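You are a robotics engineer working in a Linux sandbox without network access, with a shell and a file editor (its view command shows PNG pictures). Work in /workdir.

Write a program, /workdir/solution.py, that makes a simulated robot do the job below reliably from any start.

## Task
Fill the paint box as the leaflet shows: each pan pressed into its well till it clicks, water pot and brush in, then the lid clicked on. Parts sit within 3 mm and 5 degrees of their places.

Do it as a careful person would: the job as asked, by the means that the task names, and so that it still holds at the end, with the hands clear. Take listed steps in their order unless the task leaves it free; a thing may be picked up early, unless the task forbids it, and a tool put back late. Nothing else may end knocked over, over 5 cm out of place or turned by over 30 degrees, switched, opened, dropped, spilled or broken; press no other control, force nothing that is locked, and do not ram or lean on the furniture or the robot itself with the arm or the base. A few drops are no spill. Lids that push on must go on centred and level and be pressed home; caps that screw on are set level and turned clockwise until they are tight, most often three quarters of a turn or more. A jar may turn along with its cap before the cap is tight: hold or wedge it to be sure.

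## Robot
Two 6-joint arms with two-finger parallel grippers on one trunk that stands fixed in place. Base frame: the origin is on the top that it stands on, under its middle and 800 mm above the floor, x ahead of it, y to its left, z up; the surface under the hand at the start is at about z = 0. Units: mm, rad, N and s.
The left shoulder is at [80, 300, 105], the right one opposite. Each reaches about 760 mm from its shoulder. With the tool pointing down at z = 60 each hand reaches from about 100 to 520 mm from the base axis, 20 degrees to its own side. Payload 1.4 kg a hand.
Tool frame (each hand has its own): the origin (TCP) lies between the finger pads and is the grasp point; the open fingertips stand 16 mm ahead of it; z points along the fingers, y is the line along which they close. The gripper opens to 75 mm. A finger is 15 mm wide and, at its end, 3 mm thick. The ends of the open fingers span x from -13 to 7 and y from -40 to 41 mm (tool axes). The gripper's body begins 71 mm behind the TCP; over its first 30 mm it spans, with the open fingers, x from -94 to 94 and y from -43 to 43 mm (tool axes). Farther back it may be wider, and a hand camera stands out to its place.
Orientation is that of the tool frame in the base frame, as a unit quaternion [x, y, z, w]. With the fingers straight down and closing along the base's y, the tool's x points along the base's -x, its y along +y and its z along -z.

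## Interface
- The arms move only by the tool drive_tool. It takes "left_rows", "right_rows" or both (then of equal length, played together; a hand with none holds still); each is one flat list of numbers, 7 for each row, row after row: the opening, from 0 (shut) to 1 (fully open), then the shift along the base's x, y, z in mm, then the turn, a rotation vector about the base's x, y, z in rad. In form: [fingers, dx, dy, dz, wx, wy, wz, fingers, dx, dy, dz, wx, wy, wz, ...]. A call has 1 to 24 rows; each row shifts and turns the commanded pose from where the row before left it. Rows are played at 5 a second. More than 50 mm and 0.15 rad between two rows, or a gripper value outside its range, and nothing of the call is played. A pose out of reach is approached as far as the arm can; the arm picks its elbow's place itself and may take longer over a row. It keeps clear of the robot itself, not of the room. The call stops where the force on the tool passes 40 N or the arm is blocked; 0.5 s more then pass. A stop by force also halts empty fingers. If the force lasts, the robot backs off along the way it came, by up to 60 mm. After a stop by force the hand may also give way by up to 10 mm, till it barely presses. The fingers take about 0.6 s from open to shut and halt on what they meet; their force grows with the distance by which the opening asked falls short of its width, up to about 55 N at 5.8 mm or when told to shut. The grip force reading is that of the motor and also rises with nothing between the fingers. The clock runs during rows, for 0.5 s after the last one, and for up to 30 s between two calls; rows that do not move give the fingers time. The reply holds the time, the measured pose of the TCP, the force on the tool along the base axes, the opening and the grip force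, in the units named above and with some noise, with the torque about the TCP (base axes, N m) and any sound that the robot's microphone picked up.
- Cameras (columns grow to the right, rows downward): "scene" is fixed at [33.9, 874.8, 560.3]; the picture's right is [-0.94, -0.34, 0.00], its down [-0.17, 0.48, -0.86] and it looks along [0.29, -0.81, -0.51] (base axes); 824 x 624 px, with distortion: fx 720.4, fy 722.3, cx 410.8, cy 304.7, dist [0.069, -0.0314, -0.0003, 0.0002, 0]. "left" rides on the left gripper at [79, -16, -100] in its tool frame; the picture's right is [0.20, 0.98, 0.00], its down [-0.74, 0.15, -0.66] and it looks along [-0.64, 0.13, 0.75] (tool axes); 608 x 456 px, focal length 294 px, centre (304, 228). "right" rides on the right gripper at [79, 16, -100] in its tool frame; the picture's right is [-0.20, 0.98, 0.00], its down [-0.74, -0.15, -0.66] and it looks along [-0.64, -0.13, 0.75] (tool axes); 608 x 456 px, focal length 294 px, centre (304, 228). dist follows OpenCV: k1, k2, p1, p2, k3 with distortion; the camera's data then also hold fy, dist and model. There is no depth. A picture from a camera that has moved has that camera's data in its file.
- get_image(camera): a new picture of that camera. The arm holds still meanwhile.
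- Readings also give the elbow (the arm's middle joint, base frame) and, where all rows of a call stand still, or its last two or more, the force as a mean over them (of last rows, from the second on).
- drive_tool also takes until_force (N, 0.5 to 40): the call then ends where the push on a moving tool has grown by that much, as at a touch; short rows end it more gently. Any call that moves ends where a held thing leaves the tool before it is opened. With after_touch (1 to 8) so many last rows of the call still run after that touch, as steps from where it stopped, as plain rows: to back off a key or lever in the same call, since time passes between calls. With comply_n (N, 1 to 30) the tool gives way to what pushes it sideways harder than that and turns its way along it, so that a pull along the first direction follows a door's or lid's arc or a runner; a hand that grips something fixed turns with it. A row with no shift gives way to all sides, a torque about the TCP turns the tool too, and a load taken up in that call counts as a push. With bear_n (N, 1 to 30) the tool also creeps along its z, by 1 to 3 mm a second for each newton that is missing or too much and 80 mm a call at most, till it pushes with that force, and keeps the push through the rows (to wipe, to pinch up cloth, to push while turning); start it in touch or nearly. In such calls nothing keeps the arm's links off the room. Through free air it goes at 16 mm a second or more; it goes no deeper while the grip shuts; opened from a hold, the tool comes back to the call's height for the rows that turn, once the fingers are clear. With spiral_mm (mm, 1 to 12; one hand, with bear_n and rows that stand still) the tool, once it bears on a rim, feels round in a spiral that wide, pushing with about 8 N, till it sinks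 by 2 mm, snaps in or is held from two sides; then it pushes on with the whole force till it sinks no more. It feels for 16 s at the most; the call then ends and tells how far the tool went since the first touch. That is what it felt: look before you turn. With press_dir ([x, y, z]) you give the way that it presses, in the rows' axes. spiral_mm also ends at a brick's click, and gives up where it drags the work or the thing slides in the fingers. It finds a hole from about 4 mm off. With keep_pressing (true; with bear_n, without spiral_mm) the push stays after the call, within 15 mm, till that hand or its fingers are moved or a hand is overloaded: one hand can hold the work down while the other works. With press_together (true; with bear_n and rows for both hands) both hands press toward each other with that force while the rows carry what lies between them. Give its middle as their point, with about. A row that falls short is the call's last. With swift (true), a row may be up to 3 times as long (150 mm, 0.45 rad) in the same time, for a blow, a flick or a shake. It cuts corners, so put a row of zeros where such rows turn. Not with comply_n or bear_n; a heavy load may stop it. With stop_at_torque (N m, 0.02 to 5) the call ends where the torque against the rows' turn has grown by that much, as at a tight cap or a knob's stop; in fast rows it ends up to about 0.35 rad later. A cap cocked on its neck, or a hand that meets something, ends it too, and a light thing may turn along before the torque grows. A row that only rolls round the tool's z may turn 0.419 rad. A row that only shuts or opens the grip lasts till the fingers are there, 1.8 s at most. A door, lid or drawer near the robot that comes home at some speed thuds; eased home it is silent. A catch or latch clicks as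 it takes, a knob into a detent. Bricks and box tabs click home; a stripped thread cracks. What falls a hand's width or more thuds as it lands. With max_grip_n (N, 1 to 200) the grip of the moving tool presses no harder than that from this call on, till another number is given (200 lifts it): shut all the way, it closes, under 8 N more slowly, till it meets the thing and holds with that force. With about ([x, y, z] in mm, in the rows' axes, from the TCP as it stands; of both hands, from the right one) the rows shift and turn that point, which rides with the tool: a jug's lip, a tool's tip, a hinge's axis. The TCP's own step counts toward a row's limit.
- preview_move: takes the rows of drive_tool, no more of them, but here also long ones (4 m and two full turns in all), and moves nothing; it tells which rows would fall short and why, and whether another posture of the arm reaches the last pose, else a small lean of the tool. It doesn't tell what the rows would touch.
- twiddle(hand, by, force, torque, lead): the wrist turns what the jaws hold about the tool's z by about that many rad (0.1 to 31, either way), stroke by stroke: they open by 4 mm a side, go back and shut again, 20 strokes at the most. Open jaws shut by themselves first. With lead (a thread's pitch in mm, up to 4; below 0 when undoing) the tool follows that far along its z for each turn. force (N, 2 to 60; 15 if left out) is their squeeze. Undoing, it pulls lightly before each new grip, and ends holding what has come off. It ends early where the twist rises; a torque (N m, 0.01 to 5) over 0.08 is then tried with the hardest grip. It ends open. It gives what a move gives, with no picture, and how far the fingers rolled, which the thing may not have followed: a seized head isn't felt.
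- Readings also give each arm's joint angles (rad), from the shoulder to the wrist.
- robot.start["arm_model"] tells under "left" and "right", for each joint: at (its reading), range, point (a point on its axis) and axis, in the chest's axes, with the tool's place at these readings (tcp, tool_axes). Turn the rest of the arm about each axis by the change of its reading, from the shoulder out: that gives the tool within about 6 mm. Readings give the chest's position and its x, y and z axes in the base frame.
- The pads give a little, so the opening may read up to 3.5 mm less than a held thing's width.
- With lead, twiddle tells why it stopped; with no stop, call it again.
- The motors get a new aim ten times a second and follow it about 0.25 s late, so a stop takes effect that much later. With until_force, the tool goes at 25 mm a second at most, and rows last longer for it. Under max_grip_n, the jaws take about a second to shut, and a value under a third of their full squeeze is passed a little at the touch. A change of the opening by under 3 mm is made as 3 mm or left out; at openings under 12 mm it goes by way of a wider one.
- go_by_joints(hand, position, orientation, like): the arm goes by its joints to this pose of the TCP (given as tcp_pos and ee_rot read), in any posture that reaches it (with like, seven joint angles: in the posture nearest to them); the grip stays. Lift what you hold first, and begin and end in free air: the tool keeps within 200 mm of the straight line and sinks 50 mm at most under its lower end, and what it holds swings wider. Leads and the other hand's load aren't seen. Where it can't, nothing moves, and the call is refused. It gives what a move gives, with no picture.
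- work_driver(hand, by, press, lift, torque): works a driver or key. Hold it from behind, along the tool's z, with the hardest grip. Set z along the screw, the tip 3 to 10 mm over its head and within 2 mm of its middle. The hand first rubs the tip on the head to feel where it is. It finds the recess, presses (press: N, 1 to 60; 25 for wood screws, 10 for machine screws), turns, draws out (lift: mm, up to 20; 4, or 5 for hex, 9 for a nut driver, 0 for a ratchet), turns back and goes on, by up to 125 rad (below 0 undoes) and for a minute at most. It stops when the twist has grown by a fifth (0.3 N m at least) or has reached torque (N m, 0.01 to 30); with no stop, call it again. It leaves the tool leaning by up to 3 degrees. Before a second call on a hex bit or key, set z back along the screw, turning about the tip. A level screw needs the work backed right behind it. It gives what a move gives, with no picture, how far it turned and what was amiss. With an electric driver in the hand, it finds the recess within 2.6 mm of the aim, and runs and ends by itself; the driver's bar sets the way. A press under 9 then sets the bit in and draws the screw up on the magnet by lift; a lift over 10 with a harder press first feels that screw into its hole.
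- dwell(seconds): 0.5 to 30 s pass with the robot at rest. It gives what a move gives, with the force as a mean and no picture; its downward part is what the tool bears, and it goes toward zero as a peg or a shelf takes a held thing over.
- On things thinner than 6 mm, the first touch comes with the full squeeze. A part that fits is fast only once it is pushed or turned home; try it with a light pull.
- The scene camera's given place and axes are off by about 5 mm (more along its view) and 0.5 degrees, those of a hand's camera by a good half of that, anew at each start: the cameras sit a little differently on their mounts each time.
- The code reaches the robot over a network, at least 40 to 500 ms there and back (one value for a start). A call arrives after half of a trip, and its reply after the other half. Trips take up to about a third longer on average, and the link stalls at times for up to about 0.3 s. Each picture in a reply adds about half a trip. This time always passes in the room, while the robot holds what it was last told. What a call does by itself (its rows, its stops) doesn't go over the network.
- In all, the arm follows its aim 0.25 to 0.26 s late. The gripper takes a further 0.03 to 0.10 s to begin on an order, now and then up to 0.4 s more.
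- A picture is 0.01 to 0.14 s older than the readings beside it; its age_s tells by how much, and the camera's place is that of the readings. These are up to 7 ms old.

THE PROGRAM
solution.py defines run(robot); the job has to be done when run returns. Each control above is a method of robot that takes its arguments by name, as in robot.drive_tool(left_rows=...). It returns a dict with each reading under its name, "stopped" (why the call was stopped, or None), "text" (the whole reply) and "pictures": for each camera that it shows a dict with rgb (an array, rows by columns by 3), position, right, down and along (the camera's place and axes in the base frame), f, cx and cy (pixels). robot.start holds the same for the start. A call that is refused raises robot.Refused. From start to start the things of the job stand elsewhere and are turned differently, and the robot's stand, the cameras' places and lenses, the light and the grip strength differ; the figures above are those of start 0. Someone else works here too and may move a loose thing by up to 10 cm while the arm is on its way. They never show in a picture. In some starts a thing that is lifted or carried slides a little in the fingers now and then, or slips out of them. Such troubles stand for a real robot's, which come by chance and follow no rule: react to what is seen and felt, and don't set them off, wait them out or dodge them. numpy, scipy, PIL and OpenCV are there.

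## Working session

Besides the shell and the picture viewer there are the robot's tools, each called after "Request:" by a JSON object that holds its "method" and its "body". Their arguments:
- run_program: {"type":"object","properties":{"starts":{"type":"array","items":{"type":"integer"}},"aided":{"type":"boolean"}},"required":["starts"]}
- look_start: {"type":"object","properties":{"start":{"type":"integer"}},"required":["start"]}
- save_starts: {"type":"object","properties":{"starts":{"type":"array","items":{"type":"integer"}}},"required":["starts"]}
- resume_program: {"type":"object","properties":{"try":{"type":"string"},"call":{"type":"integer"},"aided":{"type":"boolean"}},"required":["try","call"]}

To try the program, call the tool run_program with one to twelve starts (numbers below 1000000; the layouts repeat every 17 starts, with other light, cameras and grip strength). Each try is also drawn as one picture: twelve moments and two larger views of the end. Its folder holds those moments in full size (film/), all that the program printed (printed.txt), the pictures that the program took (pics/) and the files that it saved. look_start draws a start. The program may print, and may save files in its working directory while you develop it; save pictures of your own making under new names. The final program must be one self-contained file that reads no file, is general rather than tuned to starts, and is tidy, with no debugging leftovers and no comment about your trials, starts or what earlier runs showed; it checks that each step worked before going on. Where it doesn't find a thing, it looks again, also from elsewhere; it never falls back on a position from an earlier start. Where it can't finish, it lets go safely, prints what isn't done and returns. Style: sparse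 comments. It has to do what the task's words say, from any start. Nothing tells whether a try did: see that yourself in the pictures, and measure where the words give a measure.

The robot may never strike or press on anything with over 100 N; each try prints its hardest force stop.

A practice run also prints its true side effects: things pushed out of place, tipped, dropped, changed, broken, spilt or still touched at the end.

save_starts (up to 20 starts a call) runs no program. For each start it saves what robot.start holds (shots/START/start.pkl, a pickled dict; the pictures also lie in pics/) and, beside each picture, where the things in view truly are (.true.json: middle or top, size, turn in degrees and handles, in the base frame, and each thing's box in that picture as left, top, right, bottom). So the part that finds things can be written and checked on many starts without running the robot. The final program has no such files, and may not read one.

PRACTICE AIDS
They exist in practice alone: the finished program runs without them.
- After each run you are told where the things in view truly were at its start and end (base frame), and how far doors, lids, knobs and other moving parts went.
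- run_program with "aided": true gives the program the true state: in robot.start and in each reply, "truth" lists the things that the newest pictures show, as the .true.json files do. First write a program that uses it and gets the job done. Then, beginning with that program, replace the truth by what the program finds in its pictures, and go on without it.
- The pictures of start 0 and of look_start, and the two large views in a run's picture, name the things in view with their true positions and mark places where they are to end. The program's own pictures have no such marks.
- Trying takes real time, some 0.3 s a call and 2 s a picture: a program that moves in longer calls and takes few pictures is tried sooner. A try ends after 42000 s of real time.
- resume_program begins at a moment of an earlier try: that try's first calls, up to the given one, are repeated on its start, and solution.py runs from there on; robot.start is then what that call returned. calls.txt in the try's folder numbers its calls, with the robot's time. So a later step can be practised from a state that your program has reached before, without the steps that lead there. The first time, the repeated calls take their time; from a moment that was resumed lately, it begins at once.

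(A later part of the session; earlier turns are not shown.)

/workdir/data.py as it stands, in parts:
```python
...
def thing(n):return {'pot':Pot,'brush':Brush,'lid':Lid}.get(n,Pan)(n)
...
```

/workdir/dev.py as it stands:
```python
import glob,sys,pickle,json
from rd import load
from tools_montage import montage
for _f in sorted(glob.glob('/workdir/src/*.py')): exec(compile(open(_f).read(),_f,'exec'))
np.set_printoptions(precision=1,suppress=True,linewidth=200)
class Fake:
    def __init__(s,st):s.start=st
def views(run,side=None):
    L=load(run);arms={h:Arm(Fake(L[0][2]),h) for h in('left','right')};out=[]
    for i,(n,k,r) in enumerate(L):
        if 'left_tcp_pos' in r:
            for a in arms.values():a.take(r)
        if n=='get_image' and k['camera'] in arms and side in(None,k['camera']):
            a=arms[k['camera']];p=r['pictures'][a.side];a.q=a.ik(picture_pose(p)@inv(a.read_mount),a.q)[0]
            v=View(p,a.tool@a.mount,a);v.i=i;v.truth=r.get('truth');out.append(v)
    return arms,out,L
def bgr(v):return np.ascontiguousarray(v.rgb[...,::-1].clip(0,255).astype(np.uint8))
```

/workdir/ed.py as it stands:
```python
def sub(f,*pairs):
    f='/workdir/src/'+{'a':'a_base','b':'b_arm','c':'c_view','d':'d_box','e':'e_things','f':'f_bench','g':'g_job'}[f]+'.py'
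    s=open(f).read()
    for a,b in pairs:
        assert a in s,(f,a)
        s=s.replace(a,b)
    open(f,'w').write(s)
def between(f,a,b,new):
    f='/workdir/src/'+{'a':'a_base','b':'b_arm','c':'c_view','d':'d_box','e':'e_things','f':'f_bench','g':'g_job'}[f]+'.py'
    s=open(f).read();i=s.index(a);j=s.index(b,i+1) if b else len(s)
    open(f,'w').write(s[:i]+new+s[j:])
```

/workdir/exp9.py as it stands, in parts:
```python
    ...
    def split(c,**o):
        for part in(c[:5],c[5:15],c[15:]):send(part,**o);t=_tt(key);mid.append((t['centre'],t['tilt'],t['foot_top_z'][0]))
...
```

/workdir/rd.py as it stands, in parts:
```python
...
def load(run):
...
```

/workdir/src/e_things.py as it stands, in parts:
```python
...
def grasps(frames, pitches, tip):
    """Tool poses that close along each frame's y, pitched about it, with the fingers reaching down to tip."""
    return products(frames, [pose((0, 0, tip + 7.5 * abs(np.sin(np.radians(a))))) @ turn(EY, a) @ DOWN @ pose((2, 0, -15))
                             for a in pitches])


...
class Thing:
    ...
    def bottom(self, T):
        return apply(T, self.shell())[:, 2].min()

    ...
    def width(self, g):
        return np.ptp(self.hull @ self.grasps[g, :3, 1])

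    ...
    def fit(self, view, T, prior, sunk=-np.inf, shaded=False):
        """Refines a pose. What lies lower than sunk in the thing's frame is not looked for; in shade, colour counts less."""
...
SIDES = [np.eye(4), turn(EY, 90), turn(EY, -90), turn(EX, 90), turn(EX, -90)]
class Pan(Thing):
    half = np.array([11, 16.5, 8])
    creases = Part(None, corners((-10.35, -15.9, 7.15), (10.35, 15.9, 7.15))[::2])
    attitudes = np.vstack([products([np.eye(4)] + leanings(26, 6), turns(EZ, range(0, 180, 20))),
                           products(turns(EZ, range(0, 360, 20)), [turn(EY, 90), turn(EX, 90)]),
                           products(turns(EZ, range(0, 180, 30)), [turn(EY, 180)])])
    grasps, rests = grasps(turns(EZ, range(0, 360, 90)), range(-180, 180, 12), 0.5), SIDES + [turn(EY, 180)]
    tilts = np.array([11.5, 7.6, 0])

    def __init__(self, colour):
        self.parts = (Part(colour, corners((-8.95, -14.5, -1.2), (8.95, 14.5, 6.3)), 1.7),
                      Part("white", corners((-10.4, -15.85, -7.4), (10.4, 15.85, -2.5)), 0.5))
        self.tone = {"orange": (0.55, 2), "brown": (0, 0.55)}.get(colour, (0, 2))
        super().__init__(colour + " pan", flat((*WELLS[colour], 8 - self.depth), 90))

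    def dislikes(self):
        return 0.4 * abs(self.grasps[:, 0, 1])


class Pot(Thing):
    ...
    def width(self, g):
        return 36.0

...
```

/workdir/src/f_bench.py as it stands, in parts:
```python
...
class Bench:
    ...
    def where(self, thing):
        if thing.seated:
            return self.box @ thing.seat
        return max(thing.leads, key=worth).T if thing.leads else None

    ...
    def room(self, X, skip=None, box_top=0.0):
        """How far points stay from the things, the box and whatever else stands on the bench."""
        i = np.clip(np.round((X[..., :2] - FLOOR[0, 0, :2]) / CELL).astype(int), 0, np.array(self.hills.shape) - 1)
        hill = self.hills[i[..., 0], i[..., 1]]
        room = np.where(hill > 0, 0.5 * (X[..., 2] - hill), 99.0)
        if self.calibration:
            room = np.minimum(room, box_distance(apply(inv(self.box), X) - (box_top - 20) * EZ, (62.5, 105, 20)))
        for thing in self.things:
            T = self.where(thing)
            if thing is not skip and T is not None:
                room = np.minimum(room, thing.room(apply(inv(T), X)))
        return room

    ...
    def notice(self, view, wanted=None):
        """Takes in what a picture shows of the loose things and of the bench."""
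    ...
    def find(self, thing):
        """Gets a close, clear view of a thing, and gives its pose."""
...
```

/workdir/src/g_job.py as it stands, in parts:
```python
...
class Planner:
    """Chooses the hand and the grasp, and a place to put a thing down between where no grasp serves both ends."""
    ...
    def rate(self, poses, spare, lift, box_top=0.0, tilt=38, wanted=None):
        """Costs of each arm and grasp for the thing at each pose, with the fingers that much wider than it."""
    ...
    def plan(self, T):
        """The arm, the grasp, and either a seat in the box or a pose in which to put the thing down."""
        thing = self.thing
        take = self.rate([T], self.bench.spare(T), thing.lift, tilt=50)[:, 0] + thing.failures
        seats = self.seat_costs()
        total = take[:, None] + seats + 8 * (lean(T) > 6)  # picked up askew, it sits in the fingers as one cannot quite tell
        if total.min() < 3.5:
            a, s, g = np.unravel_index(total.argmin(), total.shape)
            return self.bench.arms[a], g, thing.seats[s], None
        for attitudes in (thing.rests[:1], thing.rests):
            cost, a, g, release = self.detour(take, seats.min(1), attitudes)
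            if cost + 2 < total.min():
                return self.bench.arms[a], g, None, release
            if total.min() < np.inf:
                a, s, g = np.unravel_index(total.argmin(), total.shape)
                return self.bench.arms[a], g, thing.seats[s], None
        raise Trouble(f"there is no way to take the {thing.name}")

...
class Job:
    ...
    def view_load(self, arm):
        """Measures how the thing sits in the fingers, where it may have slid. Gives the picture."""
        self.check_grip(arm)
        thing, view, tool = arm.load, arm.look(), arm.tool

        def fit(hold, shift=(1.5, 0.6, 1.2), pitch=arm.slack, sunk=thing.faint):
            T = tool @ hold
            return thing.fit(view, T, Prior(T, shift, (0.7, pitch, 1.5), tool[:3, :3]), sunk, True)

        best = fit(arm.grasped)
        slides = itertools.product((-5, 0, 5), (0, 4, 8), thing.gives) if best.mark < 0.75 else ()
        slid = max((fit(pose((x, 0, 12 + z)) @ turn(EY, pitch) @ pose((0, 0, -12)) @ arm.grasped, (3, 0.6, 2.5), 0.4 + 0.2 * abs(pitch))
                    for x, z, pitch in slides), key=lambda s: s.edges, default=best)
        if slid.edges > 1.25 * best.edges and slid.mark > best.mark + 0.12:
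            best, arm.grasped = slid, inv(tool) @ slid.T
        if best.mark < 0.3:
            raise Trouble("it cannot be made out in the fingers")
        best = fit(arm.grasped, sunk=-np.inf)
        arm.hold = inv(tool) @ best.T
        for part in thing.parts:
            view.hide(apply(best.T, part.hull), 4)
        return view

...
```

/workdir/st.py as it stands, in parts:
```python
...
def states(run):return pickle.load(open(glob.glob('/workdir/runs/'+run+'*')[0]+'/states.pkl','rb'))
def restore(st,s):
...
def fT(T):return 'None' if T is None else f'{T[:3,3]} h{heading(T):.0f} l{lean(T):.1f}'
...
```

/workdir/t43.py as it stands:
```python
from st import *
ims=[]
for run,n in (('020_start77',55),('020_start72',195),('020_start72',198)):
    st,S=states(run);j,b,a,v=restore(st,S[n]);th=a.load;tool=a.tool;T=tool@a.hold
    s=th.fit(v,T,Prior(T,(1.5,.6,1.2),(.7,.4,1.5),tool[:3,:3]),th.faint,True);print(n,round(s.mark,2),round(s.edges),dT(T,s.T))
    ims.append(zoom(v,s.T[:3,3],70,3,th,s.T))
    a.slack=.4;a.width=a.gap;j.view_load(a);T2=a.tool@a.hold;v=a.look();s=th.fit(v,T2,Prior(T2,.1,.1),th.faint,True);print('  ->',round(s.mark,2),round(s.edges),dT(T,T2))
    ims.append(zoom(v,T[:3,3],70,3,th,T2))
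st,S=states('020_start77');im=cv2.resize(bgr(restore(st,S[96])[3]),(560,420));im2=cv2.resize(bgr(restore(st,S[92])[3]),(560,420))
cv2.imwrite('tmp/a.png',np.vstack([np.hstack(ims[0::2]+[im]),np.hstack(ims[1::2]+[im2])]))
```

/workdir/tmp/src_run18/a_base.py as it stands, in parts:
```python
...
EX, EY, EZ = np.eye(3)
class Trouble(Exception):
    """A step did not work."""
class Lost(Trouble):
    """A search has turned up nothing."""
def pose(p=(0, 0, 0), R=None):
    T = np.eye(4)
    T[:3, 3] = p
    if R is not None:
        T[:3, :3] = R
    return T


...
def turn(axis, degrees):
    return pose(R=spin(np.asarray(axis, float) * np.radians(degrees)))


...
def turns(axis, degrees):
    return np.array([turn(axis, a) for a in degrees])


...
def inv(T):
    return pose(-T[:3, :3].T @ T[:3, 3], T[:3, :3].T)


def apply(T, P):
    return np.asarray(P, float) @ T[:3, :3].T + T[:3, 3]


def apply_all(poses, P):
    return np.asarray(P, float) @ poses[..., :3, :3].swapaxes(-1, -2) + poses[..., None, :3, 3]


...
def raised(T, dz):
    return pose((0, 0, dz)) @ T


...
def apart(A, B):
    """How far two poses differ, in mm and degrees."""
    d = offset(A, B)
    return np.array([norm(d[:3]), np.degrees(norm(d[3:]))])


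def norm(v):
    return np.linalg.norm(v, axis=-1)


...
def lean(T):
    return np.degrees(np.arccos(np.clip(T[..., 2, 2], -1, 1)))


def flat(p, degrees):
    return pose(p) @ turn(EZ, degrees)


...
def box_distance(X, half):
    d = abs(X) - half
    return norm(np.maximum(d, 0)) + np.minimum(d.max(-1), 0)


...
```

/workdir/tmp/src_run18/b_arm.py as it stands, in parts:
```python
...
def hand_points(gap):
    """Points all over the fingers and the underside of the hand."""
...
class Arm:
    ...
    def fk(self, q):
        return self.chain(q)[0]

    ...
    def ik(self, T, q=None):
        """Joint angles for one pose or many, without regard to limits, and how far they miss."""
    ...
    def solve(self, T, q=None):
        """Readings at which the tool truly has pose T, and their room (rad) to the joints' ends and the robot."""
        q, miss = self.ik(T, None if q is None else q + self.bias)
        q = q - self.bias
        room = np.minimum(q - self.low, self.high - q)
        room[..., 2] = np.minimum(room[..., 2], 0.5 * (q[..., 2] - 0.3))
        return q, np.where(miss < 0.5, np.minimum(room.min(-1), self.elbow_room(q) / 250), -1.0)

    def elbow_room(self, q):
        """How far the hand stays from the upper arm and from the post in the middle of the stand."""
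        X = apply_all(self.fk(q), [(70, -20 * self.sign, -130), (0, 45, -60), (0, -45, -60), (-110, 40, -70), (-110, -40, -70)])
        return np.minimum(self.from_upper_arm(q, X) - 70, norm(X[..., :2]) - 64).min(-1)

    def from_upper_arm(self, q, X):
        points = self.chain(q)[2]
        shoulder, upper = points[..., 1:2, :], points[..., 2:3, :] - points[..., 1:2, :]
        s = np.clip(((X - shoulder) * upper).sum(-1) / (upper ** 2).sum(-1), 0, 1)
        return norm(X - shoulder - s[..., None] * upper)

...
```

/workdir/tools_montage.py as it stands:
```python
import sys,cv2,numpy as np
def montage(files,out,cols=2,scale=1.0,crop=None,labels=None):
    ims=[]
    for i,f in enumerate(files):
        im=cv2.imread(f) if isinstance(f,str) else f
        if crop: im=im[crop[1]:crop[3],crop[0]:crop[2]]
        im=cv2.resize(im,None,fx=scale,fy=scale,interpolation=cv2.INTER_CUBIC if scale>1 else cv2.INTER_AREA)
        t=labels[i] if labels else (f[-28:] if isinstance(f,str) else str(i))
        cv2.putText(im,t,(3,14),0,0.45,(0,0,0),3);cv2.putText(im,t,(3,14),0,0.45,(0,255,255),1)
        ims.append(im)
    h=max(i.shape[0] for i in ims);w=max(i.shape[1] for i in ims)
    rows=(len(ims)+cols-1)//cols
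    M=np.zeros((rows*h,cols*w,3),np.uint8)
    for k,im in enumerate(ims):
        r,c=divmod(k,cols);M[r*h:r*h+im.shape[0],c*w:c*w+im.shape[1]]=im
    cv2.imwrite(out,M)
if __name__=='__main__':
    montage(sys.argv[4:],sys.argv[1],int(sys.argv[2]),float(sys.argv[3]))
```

View /workdir/tmp/a.png

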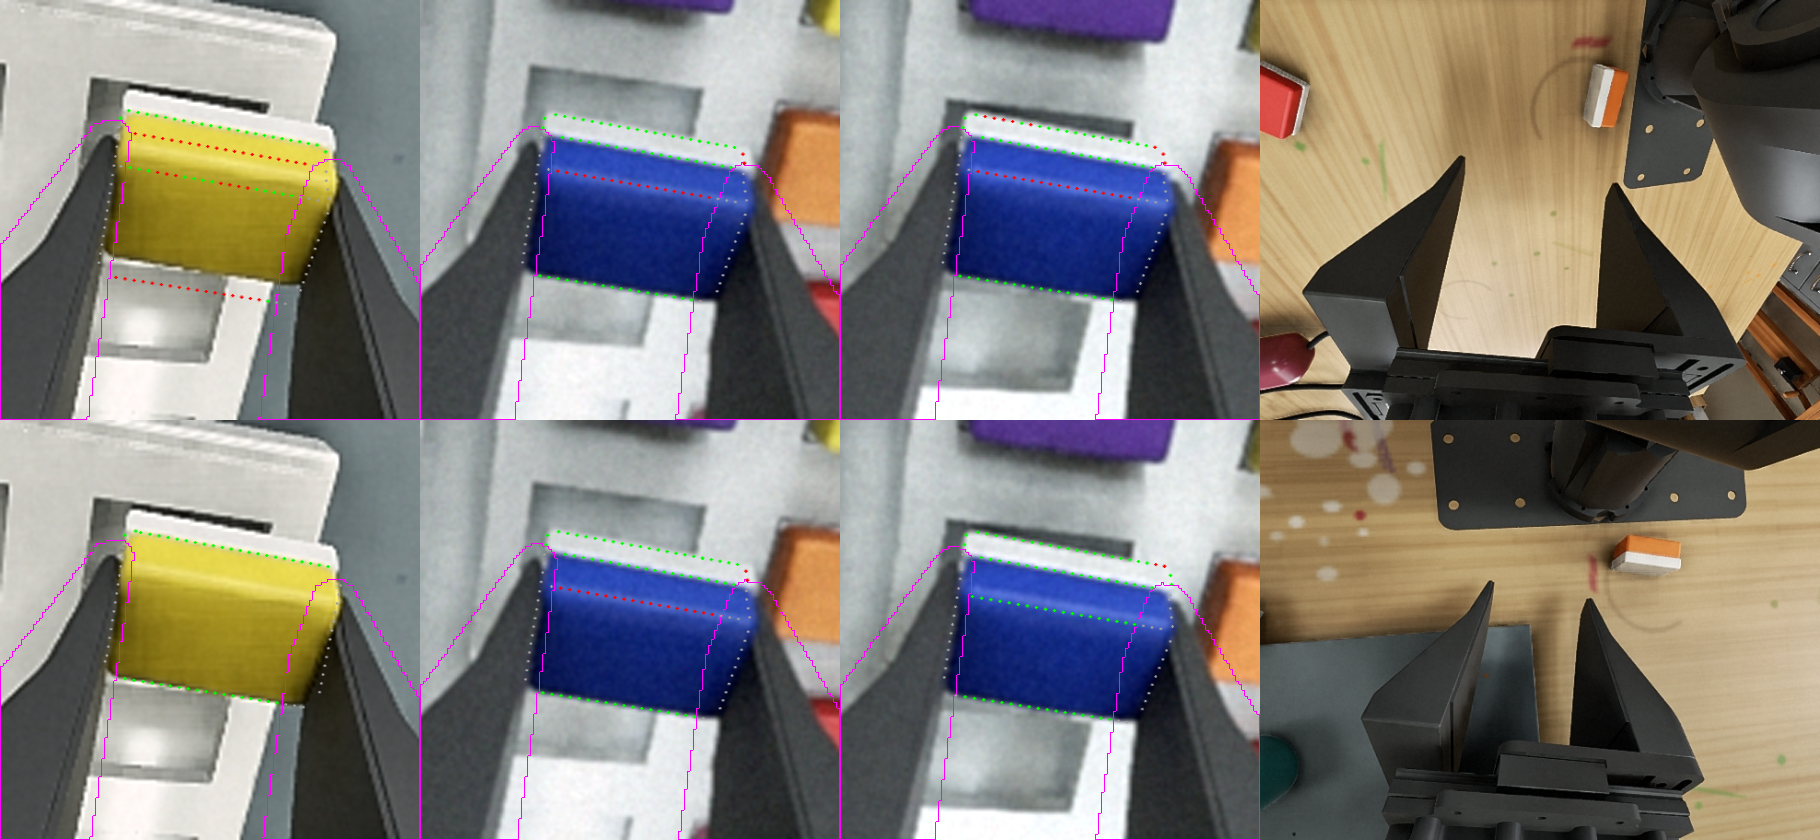

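```bash
cd /workdir && python - <<'E'
import re,glob,numpy as np
n=0
for f in sorted(glob.glob('runs/01[789]_*/trace.txt')+glob.glob('runs/020*/trace.txt')):
    name=None
    for l in open(f):
        m=re.search('FOUND (\w+)',l)
        if m:name=m.group(1)
        m=re.search(r'\[(\d+) .*hold \[(.*?)\] ([\d.]+) \[.*\] h\S+ l(\d+) true .* l(\d+)',l)
        if m and name!='brush':
            n+=1;d=np.array(m.group(2).split(),float);e,t=int(m.group(4)),int(m.group(5))
            if abs(e-t)>2 or np.linalg.norm(d[:3])>3 or float(m.group(3))<.55:print(f[5:-10],m.group(1),name,d,m.group(3),e,t)
print(n)
E
cat > t44.py <<'E'
from st import *
st,S=states('020_start77');j,b,a,v=restore(st,S[96]);th=b.named['orange pan'];b.board=flat((295,-35,0),2);b.notice(v,th);T=b.where(th);print(fT(T))
tools=T@th.grasps;ln=180-lean(tools)
for arm in b.arms:
  q,room=arm.solve(tools);q2,miss=arm.ik(tools);lim=np.minimum(q-arm.low,arm.high-q)
  for g in np.flatnonzero((ln<85)&(miss<1)):
    X=apply(tools[g],hand_points(th.width(g)+14))
    if lim[g].min()>-.1:print(arm.side,g,round(ln[g]),tools[g,:3,2]*100,'lim',round(lim[g].min(),2),lim[g].argmin(),'elbow',round(float(arm.elbow_room(q[g]))),'floor',round(X[:,2].min()-th.bottom(T)),'room',round(b.room(X,th).min()),'base',round(norm(X[:,:2]-arm.points[0,:2]).min()),q[g])
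print(a.low,a.high,a.points)
E
python t44.py
```

```text
017_start1 467 lid [ 0.7  0.6 -0.1 -0.1  0.2 -0.1] 0.54 4 4
017_start5 93 yellow [ 0.8  0.7  1.1  0.3  0.5 -0.3] 0.69 14 17
017_start5 96 yellow [ 0.5  0.1 -0.6 -0.1  0.6  0.2] 0.64 14 17
017_start5 368 green [ 3.1 -0.3 -1.2 -0.3  0.1  0.6] 0.81 13 12
017_start5 545 lid [-0.4  0.2  0.9 -0.4  0.5 -0.6] 0.46 4 5
017_start6 357 water [-0.9  0.   0.8  0.7 -2.2  0.6] 0.73 18 15
017_start6 389 water [ 0.9  0.8 -3.4 -0.3 -1.2  0.1] 0.71 17 13
017_start6 392 water [-0.1 -0.1  0.1  0.3 -0.3 -0. ] 0.7 17 13
017_start6 529 lid [ 0.   0.1  0.2 -0.2  0.3  0.1] 0.48 4 3
017_start9 56 yellow [-0.5  0.4 -0.5  0.   6.   0.3] 0.95 19 14
017_start9 59 yellow [-0.  -0.1  0.  -0.   0.1 -0.1] 0.92 14 10
017_start9 234 pink [ 1.   0.5  0.6 -0.   5.2  0.4] 0.86 10 14
017_start9 237 pink [-0.3 -0.1  0.4  0.1 -0.2 -0.1] 0.92 13 18
018_start3 363 lid [-0.   0.   0.1 -0.   0.1 -0. ] 0.5 4 4
018_start8 216 pink [ 2.1  0.3 -2.6 -0.1 -0.2  0.1] 0.77 0 1
018_start8 579 lid [ 0.1 -0.1 -0.  -0.2  0.  -0.1] 0.51 4 4
019_start51 81 orange [ 1.5  0.  -0.5 -0.   0.1  0.5] 0.89 1 14
019_start51 373 water [-3.   0.5  2.3  0.3 -2.6  0.9] 0.68 3 12
019_start51 446 lid [ 0.6  0.2  0.3 -0.2 -0.2  0.1] 0.49 4 4
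019_start51 449 lid [-1.   0.9  1.3 -0.1  0.5 -0.3] 0.51 3 3
019_start63 78 orange [ 0.6  0.5  0.6  0.1  0.3 -0.1] 0.62 0 5
019_start63 136 red [ 0.   0.5  4.8  0.  -2.7 -0.1] 0.78 28 28
019_start63 180 pink [-3.4  0.2 -0.6 -0.1 -0.1  0.2] 0.9 14 13
019_start63 420 lid [ 0.9  0.4 -1.7 -0.7 -0.   0.8] 0.5 4 4
019_start64 275 green [ 0.9  0.2  0.7 -0.1  0.1 -0.2] 0.5 31 33
019_start64 417 lid [-0.1 -0.   0.2 -0.3  0.1  0.4] 0.52 3 3
019_start65 442 lid [-0.1 -0.2  0.2 -0.1 -0.2 -0. ] 0.54 4 5
019_start66 298 green [2.7 0.6 2.8 0.1 0.4 1.3] 0.9 17 15
020_start69 214 blue [ 2.3  0.7 -0.2 -0.4  0.5  2.5] 0.85 2 7
020_start69 409 lid [ 0.1 -0.  -0.1  0.  -0.1  0.1] 0.53 4 4
020_start70 443 lid [ 0.5 -1.  -0.1  0.4  0.1  0.4] 0.4 5 4
020_start70 446 lid [ 0.1  0.6  0.3  0.1 -0.4  0.7] 0.35 5 4
020_start72 198 blue [ 2.   0.1 -2.5  0.   5.3 -0.1] 0.97 19 14
020_start72 206 blue [-0.3 -0.1  0.4 -0.   0.1 -0.1] 0.96 14 10
020_start72 209 blue [ 0.3  0.1 -0.4 -0.   0.1  0. ] 0.98 14 10
020_start72 215 blue [-0.4 -0.   0.6  0.  -0.1 -0. ] 0.98 14 10
020_start72 218 blue [ 0.2  0.  -0.4 -0.   0.   0.1] 0.98 15 10
020_start73 462 lid [-0.3  0.1  0.4 -0.   0.1 -0.1] 0.51 4 4
020_start74 51 yellow [ 0.7  1.1  3.5  0.2 -4.7 -0.3] 0.78 17 14
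020_start74 367 water [ 2.5  0.5 -1.7 -0.5 -0.2  0. ] 0.9 16 16
020_start74 425 lid [-0.9  0.4  0.3  0.2 -0.8  0.2] 0.5 4 3
020_start76 496 lid [-2.2  0.8  3.5 -0.9  0.5 -1. ] 0.53 4 4
020_start77 55 yellow [  3.4   0.5  -1.1  -0.  -31.2   0.2] 0.98 21 13
020_start83 456 lid [ 0.1  0.3 -0.   0.1  0.   0.1] 0.53 4 3
569
[109.6 329.2  14.4] h145 l87.6
left 8 4 [  6.5   1.3 -99.8] lim 0.07 3 elbow -24 floor 11 room 99 base 4 [-1.9 -1.1  2.7  1.5  1.5  1.1]
left 9 16 [ 26.9  -1.6 -96.3] lim 0.15 3 elbow -27 floor 10 room 99 base 3 [-2.4 -0.8  2.8  1.4  1.4  0.6]
left 10 28 [ 46.1  -4.4 -88.6] lim -0.01 0 elbow -31 floor 9 room 99 base 2 [-2.6 -0.5  2.8  1.3  1.4  0.3]
left 11 40 [ 63.4  -7.  -77.1] lim -0.09 0 elbow -29 floor 8 room 99 base 4 [-2.7 -0.2  2.8  1.2  1.3  0.2]
left 80 28 [ 46.1  -4.4 -88.6] lim -0.01 3 elbow -32 floor 7 room 99 base 6 [-1.7 -1.1  2.7  1.5  1.1 -1.8]
left 81 16 [ 26.9  -1.6 -96.3] lim 0.22 3 elbow -37 floor 9 room 99 base 14 [-0.6 -1.1  2.7  1.3  1.4 -0.8]
left 82 4 [  6.5   1.3 -99.8] lim 0.31 3 elbow -43 floor 11 room 99 base 11 [-0.3 -0.9  2.7  1.2  1.5 -0.4]
left 83 9 [-14.2   4.1 -98.9] lim 0.36 3 elbow -55 floor 11 room 98 base 10 [-0.1 -0.6  2.7  1.2  1.6 -0.3]
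left 84 20 [-34.3   6.8 -93.7] lim 0.38 3 elbow -48 floor 9 room 77 base 10 [-0.  -0.3  2.6  1.2  1.6 -0.2]
left 85 32 [-52.9   9.1 -84.4] lim 0.37 3 elbow -34 floor 9 room 62 base 8 [-0.  -0.   2.5  1.2  1.7 -0.1]
left 86 44 [-69.1  11.  -71.4] lim 0.33 3 elbow -18 floor 3 room 56 base 32 [ 0.   0.2  2.4  1.2  1.7 -0.1]
left 87 56 [-82.4  12.5 -55.3] lim 0.28 3 elbow -4 floor -20 room 60 base 36 [ 0.   0.5  2.3  1.3  1.7 -0. ]
left 88 68 [-92.   13.4 -36.8] lim 0.2 3 elbow 9 floor -43 room 77 base 39 [ 0.   0.7  2.2  1.3  1.7 -0. ]
left 89 80 [-97.6  13.7 -16.6] lim 0.12 3 elbow 18 floor -66 room 87 base 42 [0.  0.9 2.2 1.4 1.7 0. ]
[-2.6 -1.5  0.  -1.5  0.  -2.1] [3.  2.1 3.1 1.5 3.1 2.1] [[ 60.  300.1  64.1]
 [ 80.  299.9 105. ]
 [192.9 298.9 343.7]
 [444.5 296.7 361.4]
 [483.  296.4 286.9]
 [443.1 296.4 252.2]]<stdin>:6: SyntaxWarning: invalid escape sequence '\w'
```

```bash
cd /workdir && cat > moves.py <<'E'
"""things that jumped while no hand was near them or shut"""
import sys,glob,pickle,numpy as np,os
def lite(run):
    if not os.path.exists(run+'/lite.pkl'):
        f=open(run+'/log.pkl','rb');L=[]
        while True:
            try:e=pickle.load(f)
            except EOFError:break
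            e[2].pop('pictures',None);L.append(e)
        pickle.dump(L,open(run+'/lite.pkl','wb'))
    return pickle.load(open(run+'/lite.pkl','rb'))
for run in sorted(sum((glob.glob('/workdir/runs/'+a+'*') for a in sys.argv[1:]),[])):
    L=lite(run);last={};held=-9;out=[]
    for n,(c,k,r) in enumerate(L):
        if max(r.get('left_finger_force',0),r.get('right_finger_force',0))>5:held=n
        for t in r.get('truth') or []:
            p=np.array(t['centre']);o=last.get(t['name'])
            if o and t['name'].startswith(('little','short','paint box lid','porc')) or o and t['name'].endswith('pan'):
                if np.linalg.norm(p-o[0])>8 and held<o[2]-1:out.append(f"{n} {t['name'].split()[0]} {o[0].astype(int)}->{p.astype(int)} d{np.linalg.norm(p-o[0]):.0f} yaw{t['yaw']-o[1]:+.0f}")
            last[t['name']]=(p,t['yaw'],n)
    if out:print(run[14:],out)
E
python moves.py 014 017 018 019 020
```

```text
Traceback (most recent call last):
  File "/workdir/moves.py", line 20, in <module>
    last[t['name']]=(p,t['yaw'],n)
                       ~^^^^^^^
KeyError: 'yaw'
```

```bash
cd /workdir && sed -i "s/last\[t\['name'\]\]=(p,t\['yaw'\],n)/last[t['name']]=(p,t.get('yaw',0),n)/; s/p=np.array(t\['centre'\])/p=np.array(t.get('centre',[0,0,0]))/" moves.py && python moves.py 014 017 018 019 020
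```

```text
014_start0 ['41 red [355 240  17]->[300 251  17] d56 yaw+1']
014_start16 ['79 green [360 116  17]->[264 136  17] d98 yaw+0']
014_start5 ['619 red [283 -95  39]->[273 -91  39] d11 yaw+239']
017_start1 ['332 little [233 122  23]->[306 163  23] d84 yaw-1']
017_start5 ['311 blue [237  12  17]->[308 -19  17] d77 yaw-6']
017_start9 ['43 yellow [310 149  17]->[277  94  17] d64 yaw-2', '132 pink [273 202  17]->[264 203  27] d13 yaw+5', '139 pink [268 204  17]->[263 199  21] d8 yaw-4', '141 pink [263 199  21]->[269 194  17] d9 yaw-21']
018_start11 ['70 orange [282 115  17]->[363  98  17] d83 yaw+0']
019_start51 ['281 green [474 266  14]->[473 256  17] d10 yaw-57', '282 green [473 256  17]->[485 262   8] d16 yaw+28']
019_start65 ['225 purple [198 220  14]->[142 236   8] d59 yaw+7']
019_start67 ['130 pink [370 304   8]->[315 328   8] d60 yaw-1']
020_start70 ['69 little [238 165  23]->[284 146  23] d50 yaw+1']
020_start73 ['43 pink [345   3  17]->[420  62  17] d95 yaw-1']
020_start74 ['82 orange [284 357  15]->[246 435   8] d87 yaw+14']
020_start77 ['91 orange [134 253  11]->[120 322  11] d70 yaw+3']
```

```bash
cd /workdir && cat > t45.py <<'E'
from st import *
st,S=states('020_start77');j,b,a,v=restore(st,S[96]);th=b.named['orange pan'];b.board=flat((295,-35,0),2)
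for t in b.things:t.leads=[]
for x in b.arms:x.bias[:]=0
tilt=float(sys.argv[1])
extra=grasps(turns(EX,(90,-90)),range(-180,180,12),0.5)
for label,R,G in (('upright',np.eye(4),th.grasps),('side',turn(EY,90),th.grasps),('side+',turn(EY,90),np.vstack([th.grasps,extra]))):
    th.grasps=G;print(label)
    for x in (112,122,132,145,160):
        row=[]
        for y in (60,120,200,240,270,300,330,360):
            Ts=[flat((x,y,0),yaw)@R for yaw in range(0,360,30)];Ts=[raised(T,-th.bottom(T)) for T in Ts]
            c=Planner(b,th).rate(Ts,14,th.lift,tilt=tilt);row.append(int(np.isfinite(c).any((0,2)).sum()))
        print(' ',x,row)
E
(python t45.py 50 > tmp/o1 & python t45.py 62 > tmp/o2; wait); paste tmp/o1 tmp/o2 | column -t -s$'\t'
```

```text
bash: column: command not found
```

```bash
cd /workdir && paste tmp/o1 tmp/o2 | expand -t 48
```

```text
upright                                         upright
  112 [12, 12, 12, 12, 12, 12, 12, 12]            112 [12, 12, 12, 12, 12, 12, 12, 12]
  122 [12, 12, 12, 12, 12, 12, 12, 12]            122 [12, 12, 12, 12, 12, 12, 12, 12]
  132 [12, 12, 12, 12, 12, 12, 12, 12]            132 [12, 12, 12, 12, 12, 12, 12, 12]
  145 [12, 12, 12, 12, 12, 12, 12, 12]            145 [12, 12, 12, 12, 12, 12, 12, 12]
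  160 [12, 12, 12, 12, 12, 12, 12, 12]            160 [12, 12, 12, 12, 12, 12, 12, 12]
side                                            side
  112 [12, 12, 12, 12, 10, 6, 4, 5]               112 [12, 12, 12, 12, 10, 6, 4, 5]
  122 [12, 12, 12, 12, 11, 7, 5, 5]               122 [12, 12, 12, 12, 11, 7, 5, 5]
  132 [12, 12, 12, 12, 11, 9, 6, 7]               132 [12, 12, 12, 12, 11, 9, 6, 7]
  145 [11, 12, 12, 12, 12, 11, 8, 9]              145 [11, 12, 12, 12, 12, 11, 8, 9]
  160 [7, 12, 12, 12, 12, 12, 10, 11]             160 [7, 12, 12, 12, 12, 12, 10, 11]
side+                                           side+
  112 [12, 12, 12, 12, 12, 12, 8, 11]             112 [12, 12, 12, 12, 12, 12, 8, 11]
  122 [12, 12, 12, 12, 12, 12, 11, 11]            122 [12, 12, 12, 12, 12, 12, 11, 11]
  132 [12, 12, 12, 12, 12, 12, 12, 12]            132 [12, 12, 12, 12, 12, 12, 12, 12]
  145 [12, 12, 12, 12, 12, 12, 12, 12]            145 [12, 12, 12, 12, 12, 12, 12, 12]
  160 [12, 12, 12, 12, 12, 12, 12, 12]            160 [12, 12, 12, 12, 12, 12, 12, 12]
```

```bash
cd /workdir && python - <<'E'
from ed import *
between('g','        best = fit(arm.grasped)\n','        if best.mark < 0.3:','''        def credit(s):
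            return s.edges / (1 + apart(s.T, tool @ arm.grasped)[1] / 16)

        best = fit(arm.grasped)
        slides = itertools.product((-5, -2.5, 0, 2.5, 5), (0, 4, 8), thing.gives) if best.mark < 0.75 else ()
        slid = max((fit(pose((x, 0, 12 + z)) @ turn(EY, pitch) @ pose((0, 0, -12)) @ arm.grasped, (3, 0.6, 2.5), 0.4 + 0.2 * abs(pitch))
                    for x, z, pitch in slides), key=credit, default=best)
        if credit(slid) > 1.25 * credit(best) and slid.mark > best.mark + 0.12:
            best, arm.grasped = slid, inv(tool) @ slid.T
''')
sub('e',('''    grasps, rests = grasps(turns(EZ, range(0, 360, 90)), range(-180, 180, 12), 0.5), SIDES + [turn(EY, 180)]
''','''    grasps = grasps(np.vstack([turns(EZ, range(0, 360, 90)), turns(EX, (90, -90))]), range(-180, 180, 12), 0.5)
    rests = SIDES + [turn(EY, 180)]
'''),('return 0.4 * abs(self.grasps[:, 0, 1])','return abs(self.grasps[:, :3, 1]) @ (0.4, 0, 2.5)'))
E
python t43.py; python t23.py 9 12 13 15; cat > t46.py <<'E'
from st import *
st,S=states('020_start77');j,b,a,v=restore(st,S[96]);th=b.named['orange pan'];b.board=flat((295,-35,0),2);b.notice(v,th);T=b.where(th)
t=time.time();arm,g,seat,rel=Planner(b,th).plan(T);print(arm.side,g,fT(T@th.grasps[g]),(T@th.grasps[g])[:3,2]*100,arm.solve(T@th.grasps[g]),fT(rel),time.time()-t)
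E
python t46.py
```

```text
55 0.32 20 [ 0.4 -0.1 -0.2 -0.   0.  -0.2]
  -> 0.82 52 [ 0.5  3.1 -0.6  0.3 -0.1 -0.1]
195 0.79 47 [ 0.2  0.7  0.5  0.2  0.  -0.1]
  -> 0.79 47 [ 0.2  0.7  0.5  0.2  0.  -0.1]
198 0.75 44 [ 0.   0.1  0.1  0.2 -0.   0.1]
  -> 0.75 44 [ 0.   0.1  0.1  0.2 -0.   0.1]
9 [360.0, -50.0] yel l32/0 | ora l32/60>(349,84,l30) l32/0 | red l32/0 | pin l32/0 | pur r32/0 | blu l32/0 | gre l32/0 | bro l32/0 | wat r36/0 | bru r12/12 | lid r24/0 1s
12 [410.0, -50.0] yel l32/0 | ora l32/0 | red l32/60>(289,114,l30) l32/0 | pin l32/12 | pur l32/0 | blu l32/0 | gre l32/0 | bro l32/0 | wat r36/0 | bru r12/12 | lid r24/0 2s
13 [360.0, 0.0] yel l32/0 | ora l22/12 | red l32/0 | pin l32/0 | pur l22/0 | blu l22/0 | gre l32/60>(179,184,l30) l32/0 | bro l32/0 | wat l36/0 | bru r12/12 | lid r24/0 1s
15 [410.0, -50.0] yel l32/0 | ora l32/0 | red l32/0 | pin l32/12 | pur l32/0 | blu l32/0 | gre l32/96>(229,114,l90) l32/48>(229,134,l16) l32/0 | bro l32/0 | wat l36/0>(233,118,l0) r36/0 | bru r12/12 | lid r24/0 16s
right 124 [109.2 323.5  24.1] h-100 l136.7 [  6.2  68.3 -72.8] (array([1.5, 1. , 0.9, 0.6, 1.6, 0. ]), array(0.3)) [ 117.8 -127.4   23.9] h180 l90.0 7.94299840927124
```

```bash
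cd /workdir && python - <<'E'
from ed import *
sub('f',('''        if self.calibration:
            room = np.minimum(room, box_distance(apply(inv(self.box), X)''','''        for foot, shoulder in (arm.points[:2] for arm in self.arms):
            room = np.minimum(room, np.minimum(norm(X[..., :2] - foot[:2]) - 34, norm(X - shoulder) - 50))
        if self.calibration:
            room = np.minimum(room, box_distance(apply(inv(self.box), X)'''),
('"""How far points stay from the things, the box and whatever else stands on the bench."""','"""How far points stay from the things, the box, the arms\' feet and whatever else stands on the bench."""'))
E
python t46.py 2>&1 | tail -1;  python t45.py 50 | paste - - - - - - | tr -d ','
```

```text
st.Trouble: there is no way to take the orange pan
upright	  112 [12 12 12 12 8 0 4 12]	  122 [12 12 12 12 8 4 8 12]	  132 [12 12 12 12 8 8 12 12]	  145 [12 12 12 12 12 12 12 12]	  160 [12 12 12 12 12 12 12 12]
side	  112 [12 12 12 9 0 0 0 11]	  122 [12 12 12 11 3 0 6 11]	  132 [12 12 12 12 6 6 7 12]	  145 [12 12 12 12 11 11 12 12]	  160 [12 12 12 12 12 12 12 12]
side+	  112 [12 12 12 9 0 0 0 11]	  122 [12 12 12 11 3 0 6 11]	  132 [12 12 12 12 6 6 7 12]	  145 [12 12 12 12 11 11 12 12]	  160 [12 12 12 12 12 12 12 12]
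```

```bash
cd /workdir && python - <<'E'
from ed import *
sub('e',('np.vstack([turns(EZ, range(0, 360, 90)), turns(EX, (90, -90))])','turns(EZ, range(0, 360, 90))'),('return abs(self.grasps[:, :3, 1]) @ (0.4, 0, 2.5)','return 0.4 * abs(self.grasps[:, 0, 1])'))
sub('g',('raise Trouble(f"there is no way to take the {thing.name}")','raise Lost("no way to take it was found")'))
E
python t23.py 9 13 15; python calls.py 020_start70 left orange 68 72; python - <<'E'
import pickle
L=pickle.load(open('/workdir/runs/020_start70/lite.pkl','rb'))
for n in range(66,73):print([l for l in L[n][2]['text'].split('\n') if 'reach' in l or 'left_joint' in l])
E
grep -h "lid" runs/020_start70/trace.txt | cut -c1-150 | tail -4; sed -n '/FOUND lid/,$p' runs/020_start70/trace.txt | cut -c1-170
```

```text
9 [360.0, -50.0] yel l32/0 | ora FAIL | red l32/0 | pin l32/0 | pur r32/0 | blu l32/0 | gre l32/0 | bro l32/0 | wat r36/0 | bru r12/12 | lid r24/0 8s
13 [360.0, 0.0] yel l32/0 | ora l22/36>(179,144,l0) l32/0 | red l32/0 | pin l32/0 | pur l22/0 | blu l22/0 | gre l32/60>(179,194,l30) l32/0 | bro l32/0 | wat l36/0 | bru r12/12 | lid r24/0 2s
15 [410.0, -50.0] yel l32/0 | ora l32/0 | red l32/0 | pin l32/12 | pur l32/0 | blu l32/0 | gre l32/96>(229,114,l90) l32/48>(229,134,l16) l32/0 | bro l32/0 | wat l36/0>(233,118,l0) r36/0 | bru r12/12 | lid r24/0 14s
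68 pic
69 21 [-57.6 212.9 -16.2] [212.3, 292.9, 69.7] F [3.1, -1.0, 2.1] 75.0 [213, 285, 17] h-25 l0 z[9, 25]  
70 pic
71 24 [ -4.4   4.2 -12.5] [210.6, 295.1, 70.5] F [3.1, 1.7, 2.9] 36.0 [213, 285, 17] h-25 l0 z[9, 25]  
72 5 [ 0.7 -0.1 24.9] [207.0, 295.8, 88.6] F [-0.9, 0.5, -3.0] 36.0 [213, 285, 17] h-25 l0 z[9, 25]  

['left_joint angles: [0.885, 0.215, 0.0, 1.731, 1.183, 1.559, -0.698]']
['left_joint angles: [0.895, 0.258, 0.0, 1.691, 1.197, 1.571, -0.628]']
[]
['left_joint angles: [0.066, -0.284, 0.0, 2.286, 1.127, 1.585, -0.016]']
[]
['left_joint angles: [0.082, -0.307, 0.0, 2.299, 1.126, 1.585, -0.115]', "left hand out of reach, approached as far as the arm can: row 5 (row 5: the arm would meet the robot's body; short by 3.0 mm and 0.07 rad)"]
['left_joint angles: [0.082, -0.332, 0.0, 2.243, 1.21, 1.585, -0.122]']
[41 89s]   lid [ 266.  -290.3   23.7] h76 l1 [0.68] true [276.0, -283.0, 37.0] h166.0 l0
[432 905s] FOUND lid [ 264.3 -290.    21.3] h75 l1 0.75 true [276.0, -283.0, 37.0] h166.0 l0
[460 962s] FINISH lid True clicked True cpu 62
[432 905s] FOUND lid [ 264.3 -290.    21.3] h75 l1 0.75 true [276.0, -283.0, 37.0] h166.0 l0
[432 905s] plan right g 101 w 24 pitch 0 picklean 1 seat 0.1s
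[434 912s]   notice [('[ 262.1 -289.1   21.6] h75 l1', 0.76, 67)]
[440 923s]  picked gap 22.7 hold-nominal [-0.5 -0.  -0.5  0.   0.   0. ]
[440 923s]  > insert
[443 930s]   hold [ 0.5 -1.  -0.1  0.4  0.1  0.4] 0.4 [225.2   0.6  88.2] h179 l5 true [225.0, 4.0, 99.0] h-90.0 l4
[443 930s]    box [-0.4 -0.8 -0.6 -0.2  0.   0.3] (163, 0.91)
[446 934s]   hold [ 0.1  0.6  0.3  0.1 -0.4  0.7] 0.35 [225.8   2.   54.9] h179 l5 true [226.0, 5.0, 66.0] h-89.0 l4
[446 934s]    box [ 0.9 -1.  -0.4  0.   0.  -0.4] (131, 0.79)
[451 948s]   entered True [2] [ 0.7  0.8 -1.1  0.1 -0.1 -1.1] true [235.0, -1.0, 51.0] h-90.0 l1
[454 952s]    * ['heard: snap'] None [[1.1, 0.4, 0.7], [-1.2, 2.7, 22.5]]
[455 954s]   press True 4 true [235.0, 0.0, 50.0] h-90.0 l0
[455 954s]   at [ 0.5  1.4 -2.6  0.2 -0.1 -1.1] true [235.0, 0.0, 50.0] h-90.0 l0
[458 959s]  let go true [235.0, 0.0, 50.0] h-90.0 l0
[460 962s]    box [ 0.2 -1.5 -0.7 -0.2 -0.1 -0. ] (189, 0.93)
[460 962s]   misfit [-0.3  0.1 -0.1 -0.1  0.1  0. ] true [235.0, 0.0, 50.0] h-90.0 l0
[460 962s] FINISH lid True clicked True cpu 62
[461 967s] end cpu 63 pics 95
```

```bash
cd /workdir && python - <<'E'
from ed import *
sub('f',('''        for foot, shoulder in (arm.points[:2] for arm in self.arms):
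            room = np.minimum(room, np.minimum(norm(X[..., :2] - foot[:2]) - 34, norm(X - shoulder) - 50))
''',''),('"""How far points stay from the things, the box, the arms\' feet and whatever else stands on the bench."""','"""How far points stay from the things, the box and whatever else stands on the bench."""'))
sub('b',('''        return np.minimum(self.from_upper_arm(q, X) - 70, norm(X[..., :2]) - 64).min(-1)''','''        others = norm(X[..., :2] - self.points[1, :2] * (1, -1)) - 50
        return np.min([self.from_upper_arm(q, X) - 70, norm(X[..., :2]) - 64, others], (0, -1))'''),
('"""How far the hand stays from the upper arm and from the post in the middle of the stand."""','"""How far the hand stays from the upper arm, the post in the middle of the stand and the other shoulder."""'))
sub('g',('if best.mark < 0.3:\n            raise Trouble("it cannot be made out','if best.mark < 0.2:\n            raise Trouble("it cannot be made out'))
E
cat > t47.py <<'E'
from st import *
from moves import lite
st,S=states('020_start77');j,b,a,v=restore(st,S[96]);a=b.arms[0]
lows=[]
for run in sorted(glob.glob('/workdir/runs/01[789]_*')+glob.glob('/workdir/runs/020*')):
    L=lite(run)
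    for n,(c,k,r) in enumerate(L):
        for arm in b.arms:
            if arm.side+'_rows' in k:
                q=np.array(r[arm.side+'_joint angles'])[arm.used];X=apply_all(arm.fk(q),[(70,-20*arm.sign,-130),(0,45,-60),(0,-45,-60),(-110,40,-70),(-110,-40,-70)])
                e=float(arm.elbow_room(q));bad='out of reach' in r['text']
                if bad or e<4:print(run[14:],n,arm.side,round(e,1),arm.from_upper_arm(q,X)-70,np.round(q*100).astype(int),[l[l.find('(row'):] for l in r['text'].split('\n') if 'out of reach' in l])
E
python t47.py 2>&1 | head -40; python t23.py 9
```

```text
017_start9 134 left 20.0 [ 20.   32.9  58.  134.2 146.7] [ 36  41 223 141 147  12] ["(row 1: the arm would meet the robot's body; short by 4.0 mm and 0.017 rad)"]
017_start9 135 left 20.2 [ 20.2  33.4  58.4 134.7 147.2] [ 36  41 223 141 147  12] ["(row 1: the arm would meet the robot's body; short by 9.0 mm and 0.017 rad)"]
019_start64 181 left 9.9 [  9.9  68.3  59.3 171.2 166.7] [ 61 -31 229 117 153 -11] ["(row 5: the arm would meet the robot's body; short by 3.0 mm and 0.07 rad)"]
020_start70 71 left 11.2 [ 11.2  75.8  61.7 177.7 170.6] [  8 -31 230 113 158 -12] ["(row 5: the arm would meet the robot's body; short by 3.0 mm and 0.07 rad)"]
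9 [360.0, -50.0] yel l32/0 | ora l32/60>(349,84,l30) l32/0 | red l32/0 | pin l32/0 | pur r32/0 | blu l32/0 | gre l32/0 | bro l32/0 | wat r36/0 | bru r12/12 | lid r24/0 1s
```

Request:
{"method": "save_starts", "body": {"starts": [100,101,102,103,104,105,106,107,108,109,110,111,112,113,114,115,116,117,118,119]}}

```text
shots/100: start.pkl, pics/000_scene.true.json, pics/000_right.true.json, pics/000_left.true.json
shots/101: start.pkl, pics/000_scene.true.json, pics/000_right.true.json, pics/000_left.true.json
shots/102: start.pkl, pics/000_scene.true.json, pics/000_right.true.json, pics/000_left.true.json
shots/103: start.pkl, pics/000_scene.true.json, pics/000_right.true.json, pics/000_left.true.json
shots/104: start.pkl, pics/000_scene.true.json, pics/000_right.true.json, pics/000_left.true.json
shots/105: start.pkl, pics/000_scene.true.json, pics/000_right.true.json, pics/000_left.true.json
shots/106: start.pkl, pics/000_scene.true.json, pics/000_right.true.json, pics/000_left.true.json
shots/107: start.pkl, pics/000_scene.true.json, pics/000_right.true.json, pics/000_left.true.json
shots/108: start.pkl, pics/000_scene.true.json, pics/000_right.true.json, pics/000_left.true.json
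shots/109: start.pkl, pics/000_scene.true.json, pics/000_right.true.json, pics/000_left.true.json
shots/110: start.pkl, pics/000_scene.true.json, pics/000_right.true.json, pics/000_left.true.json
shots/111: start.pkl, pics/000_scene.true.json, pics/000_right.true.json, pics/000_left.true.json
shots/112: start.pkl, pics/000_scene.true.json, pics/000_right.true.json, pics/000_left.true.json
shots/113: start.pkl, pics/000_scene.true.json, pics/000_right.true.json, pics/000_left.true.json
shots/114: start.pkl, pics/000_scene.true.json, pics/000_right.true.json, pics/000_left.true.json
shots/115: start.pkl, pics/000_scene.true.json, pics/000_right.true.json, pics/000_left.true.json
shots/116: start.pkl, pics/000_scene.true.json, pics/000_right.true.json, pics/000_left.true.json
shots/117: start.pkl, pics/000_scene.true.json, pics/000_right.true.json, pics/000_left.true.json
shots/118: start.pkl, pics/000_scene.true.json, pics/000_right.true.json, pics/000_left.true.json
shots/119: start.pkl, pics/000_scene.true.json, pics/000_right.true.json, pics/000_left.true.json
```

Request:
{"method": "save_starts", "body": {"starts": [120,121,122,123,124,125,126,127,128,129,130,131,132,133,134,135,136,137,138,139]}}

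```text
shots/120: start.pkl, pics/000_scene.true.json, pics/000_right.true.json, pics/000_left.true.json
shots/121: start.pkl, pics/000_scene.true.json, pics/000_right.true.json, pics/000_left.true.json
shots/122: start.pkl, pics/000_scene.true.json, pics/000_right.true.json, pics/000_left.true.json
shots/123: start.pkl, pics/000_scene.true.json, pics/000_right.true.json, pics/000_left.true.json
shots/124: start.pkl, pics/000_scene.true.json, pics/000_right.true.json, pics/000_left.true.json
shots/125: start.pkl, pics/000_scene.true.json, pics/000_right.true.json, pics/000_left.true.json
shots/126: start.pkl, pics/000_scene.true.json, pics/000_right.true.json, pics/000_left.true.json
shots/127: start.pkl, pics/000_scene.true.json, pics/000_right.true.json, pics/000_left.true.json
shots/128: start.pkl, pics/000_scene.true.json, pics/000_right.true.json, pics/000_left.true.json
shots/129: start.pkl, pics/000_scene.true.json, pics/000_right.true.json, pics/000_left.true.json
shots/130: start.pkl, pics/000_scene.true.json, pics/000_right.true.json, pics/000_left.true.json
shots/131: start.pkl, pics/000_scene.true.json, pics/000_right.true.json, pics/000_left.true.json
shots/132: start.pkl, pics/000_scene.true.json, pics/000_right.true.json, pics/000_left.true.json
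shots/133: start.pkl, pics/000_scene.true.json, pics/000_right.true.json, pics/000_left.true.json
shots/134: start.pkl, pics/000_scene.true.json, pics/000_right.true.json, pics/000_left.true.json
shots/135: start.pkl, pics/000_scene.true.json, pics/000_right.true.json, pics/000_left.true.json
shots/136: start.pkl, pics/000_scene.true.json, pics/000_right.true.json, pics/000_left.true.json
shots/137: start.pkl, pics/000_scene.true.json, pics/000_right.true.json, pics/000_left.true.json
shots/138: start.pkl, pics/000_scene.true.json, pics/000_right.true.json, pics/000_left.true.json
shots/139: start.pkl, pics/000_scene.true.json, pics/000_right.true.json, pics/000_left.true.json
```

Request:
{"method": "save_starts", "body": {"starts": [140,141,142,143,144,145,146,147,148,149,150,151,152,153,154,155,156,157,158,159]}}

```text
shots/140: start.pkl, pics/000_scene.true.json, pics/000_right.true.json, pics/000_left.true.json
shots/141: start.pkl, pics/000_scene.true.json, pics/000_right.true.json, pics/000_left.true.json
shots/142: start.pkl, pics/000_scene.true.json, pics/000_right.true.json, pics/000_left.true.json
shots/143: start.pkl, pics/000_scene.true.json, pics/000_right.true.json, pics/000_left.true.json
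shots/144: start.pkl, pics/000_scene.true.json, pics/000_right.true.json, pics/000_left.true.json
shots/145: start.pkl, pics/000_scene.true.json, pics/000_right.true.json, pics/000_left.true.json
shots/146: start.pkl, pics/000_scene.true.json, pics/000_right.true.json, pics/000_left.true.json
shots/147: start.pkl, pics/000_scene.true.json, pics/000_right.true.json, pics/000_left.true.json
shots/148: start.pkl, pics/000_scene.true.json, pics/000_right.true.json, pics/000_left.true.json
shots/149: start.pkl, pics/000_scene.true.json, pics/000_right.true.json, pics/000_left.true.json
shots/150: start.pkl, pics/000_scene.true.json, pics/000_right.true.json, pics/000_left.true.json
shots/151: start.pkl, pics/000_scene.true.json, pics/000_right.true.json, pics/000_left.true.json
shots/152: start.pkl, pics/000_scene.true.json, pics/000_right.true.json, pics/000_left.true.json
shots/153: start.pkl, pics/000_scene.true.json, pics/000_right.true.json, pics/000_left.true.json
shots/154: start.pkl, pics/000_scene.true.json, pics/000_right.true.json, pics/000_left.true.json
shots/155: start.pkl, pics/000_scene.true.json, pics/000_right.true.json, pics/000_left.true.json
shots/156: start.pkl, pics/000_scene.true.json, pics/000_right.true.json, pics/000_left.true.json
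shots/157: start.pkl, pics/000_scene.true.json, pics/000_right.true.json, pics/000_left.true.json
shots/158: start.pkl, pics/000_scene.true.json, pics/000_right.true.json, pics/000_left.true.json
shots/159: start.pkl, pics/000_scene.true.json, pics/000_right.true.json, pics/000_left.true.json
```

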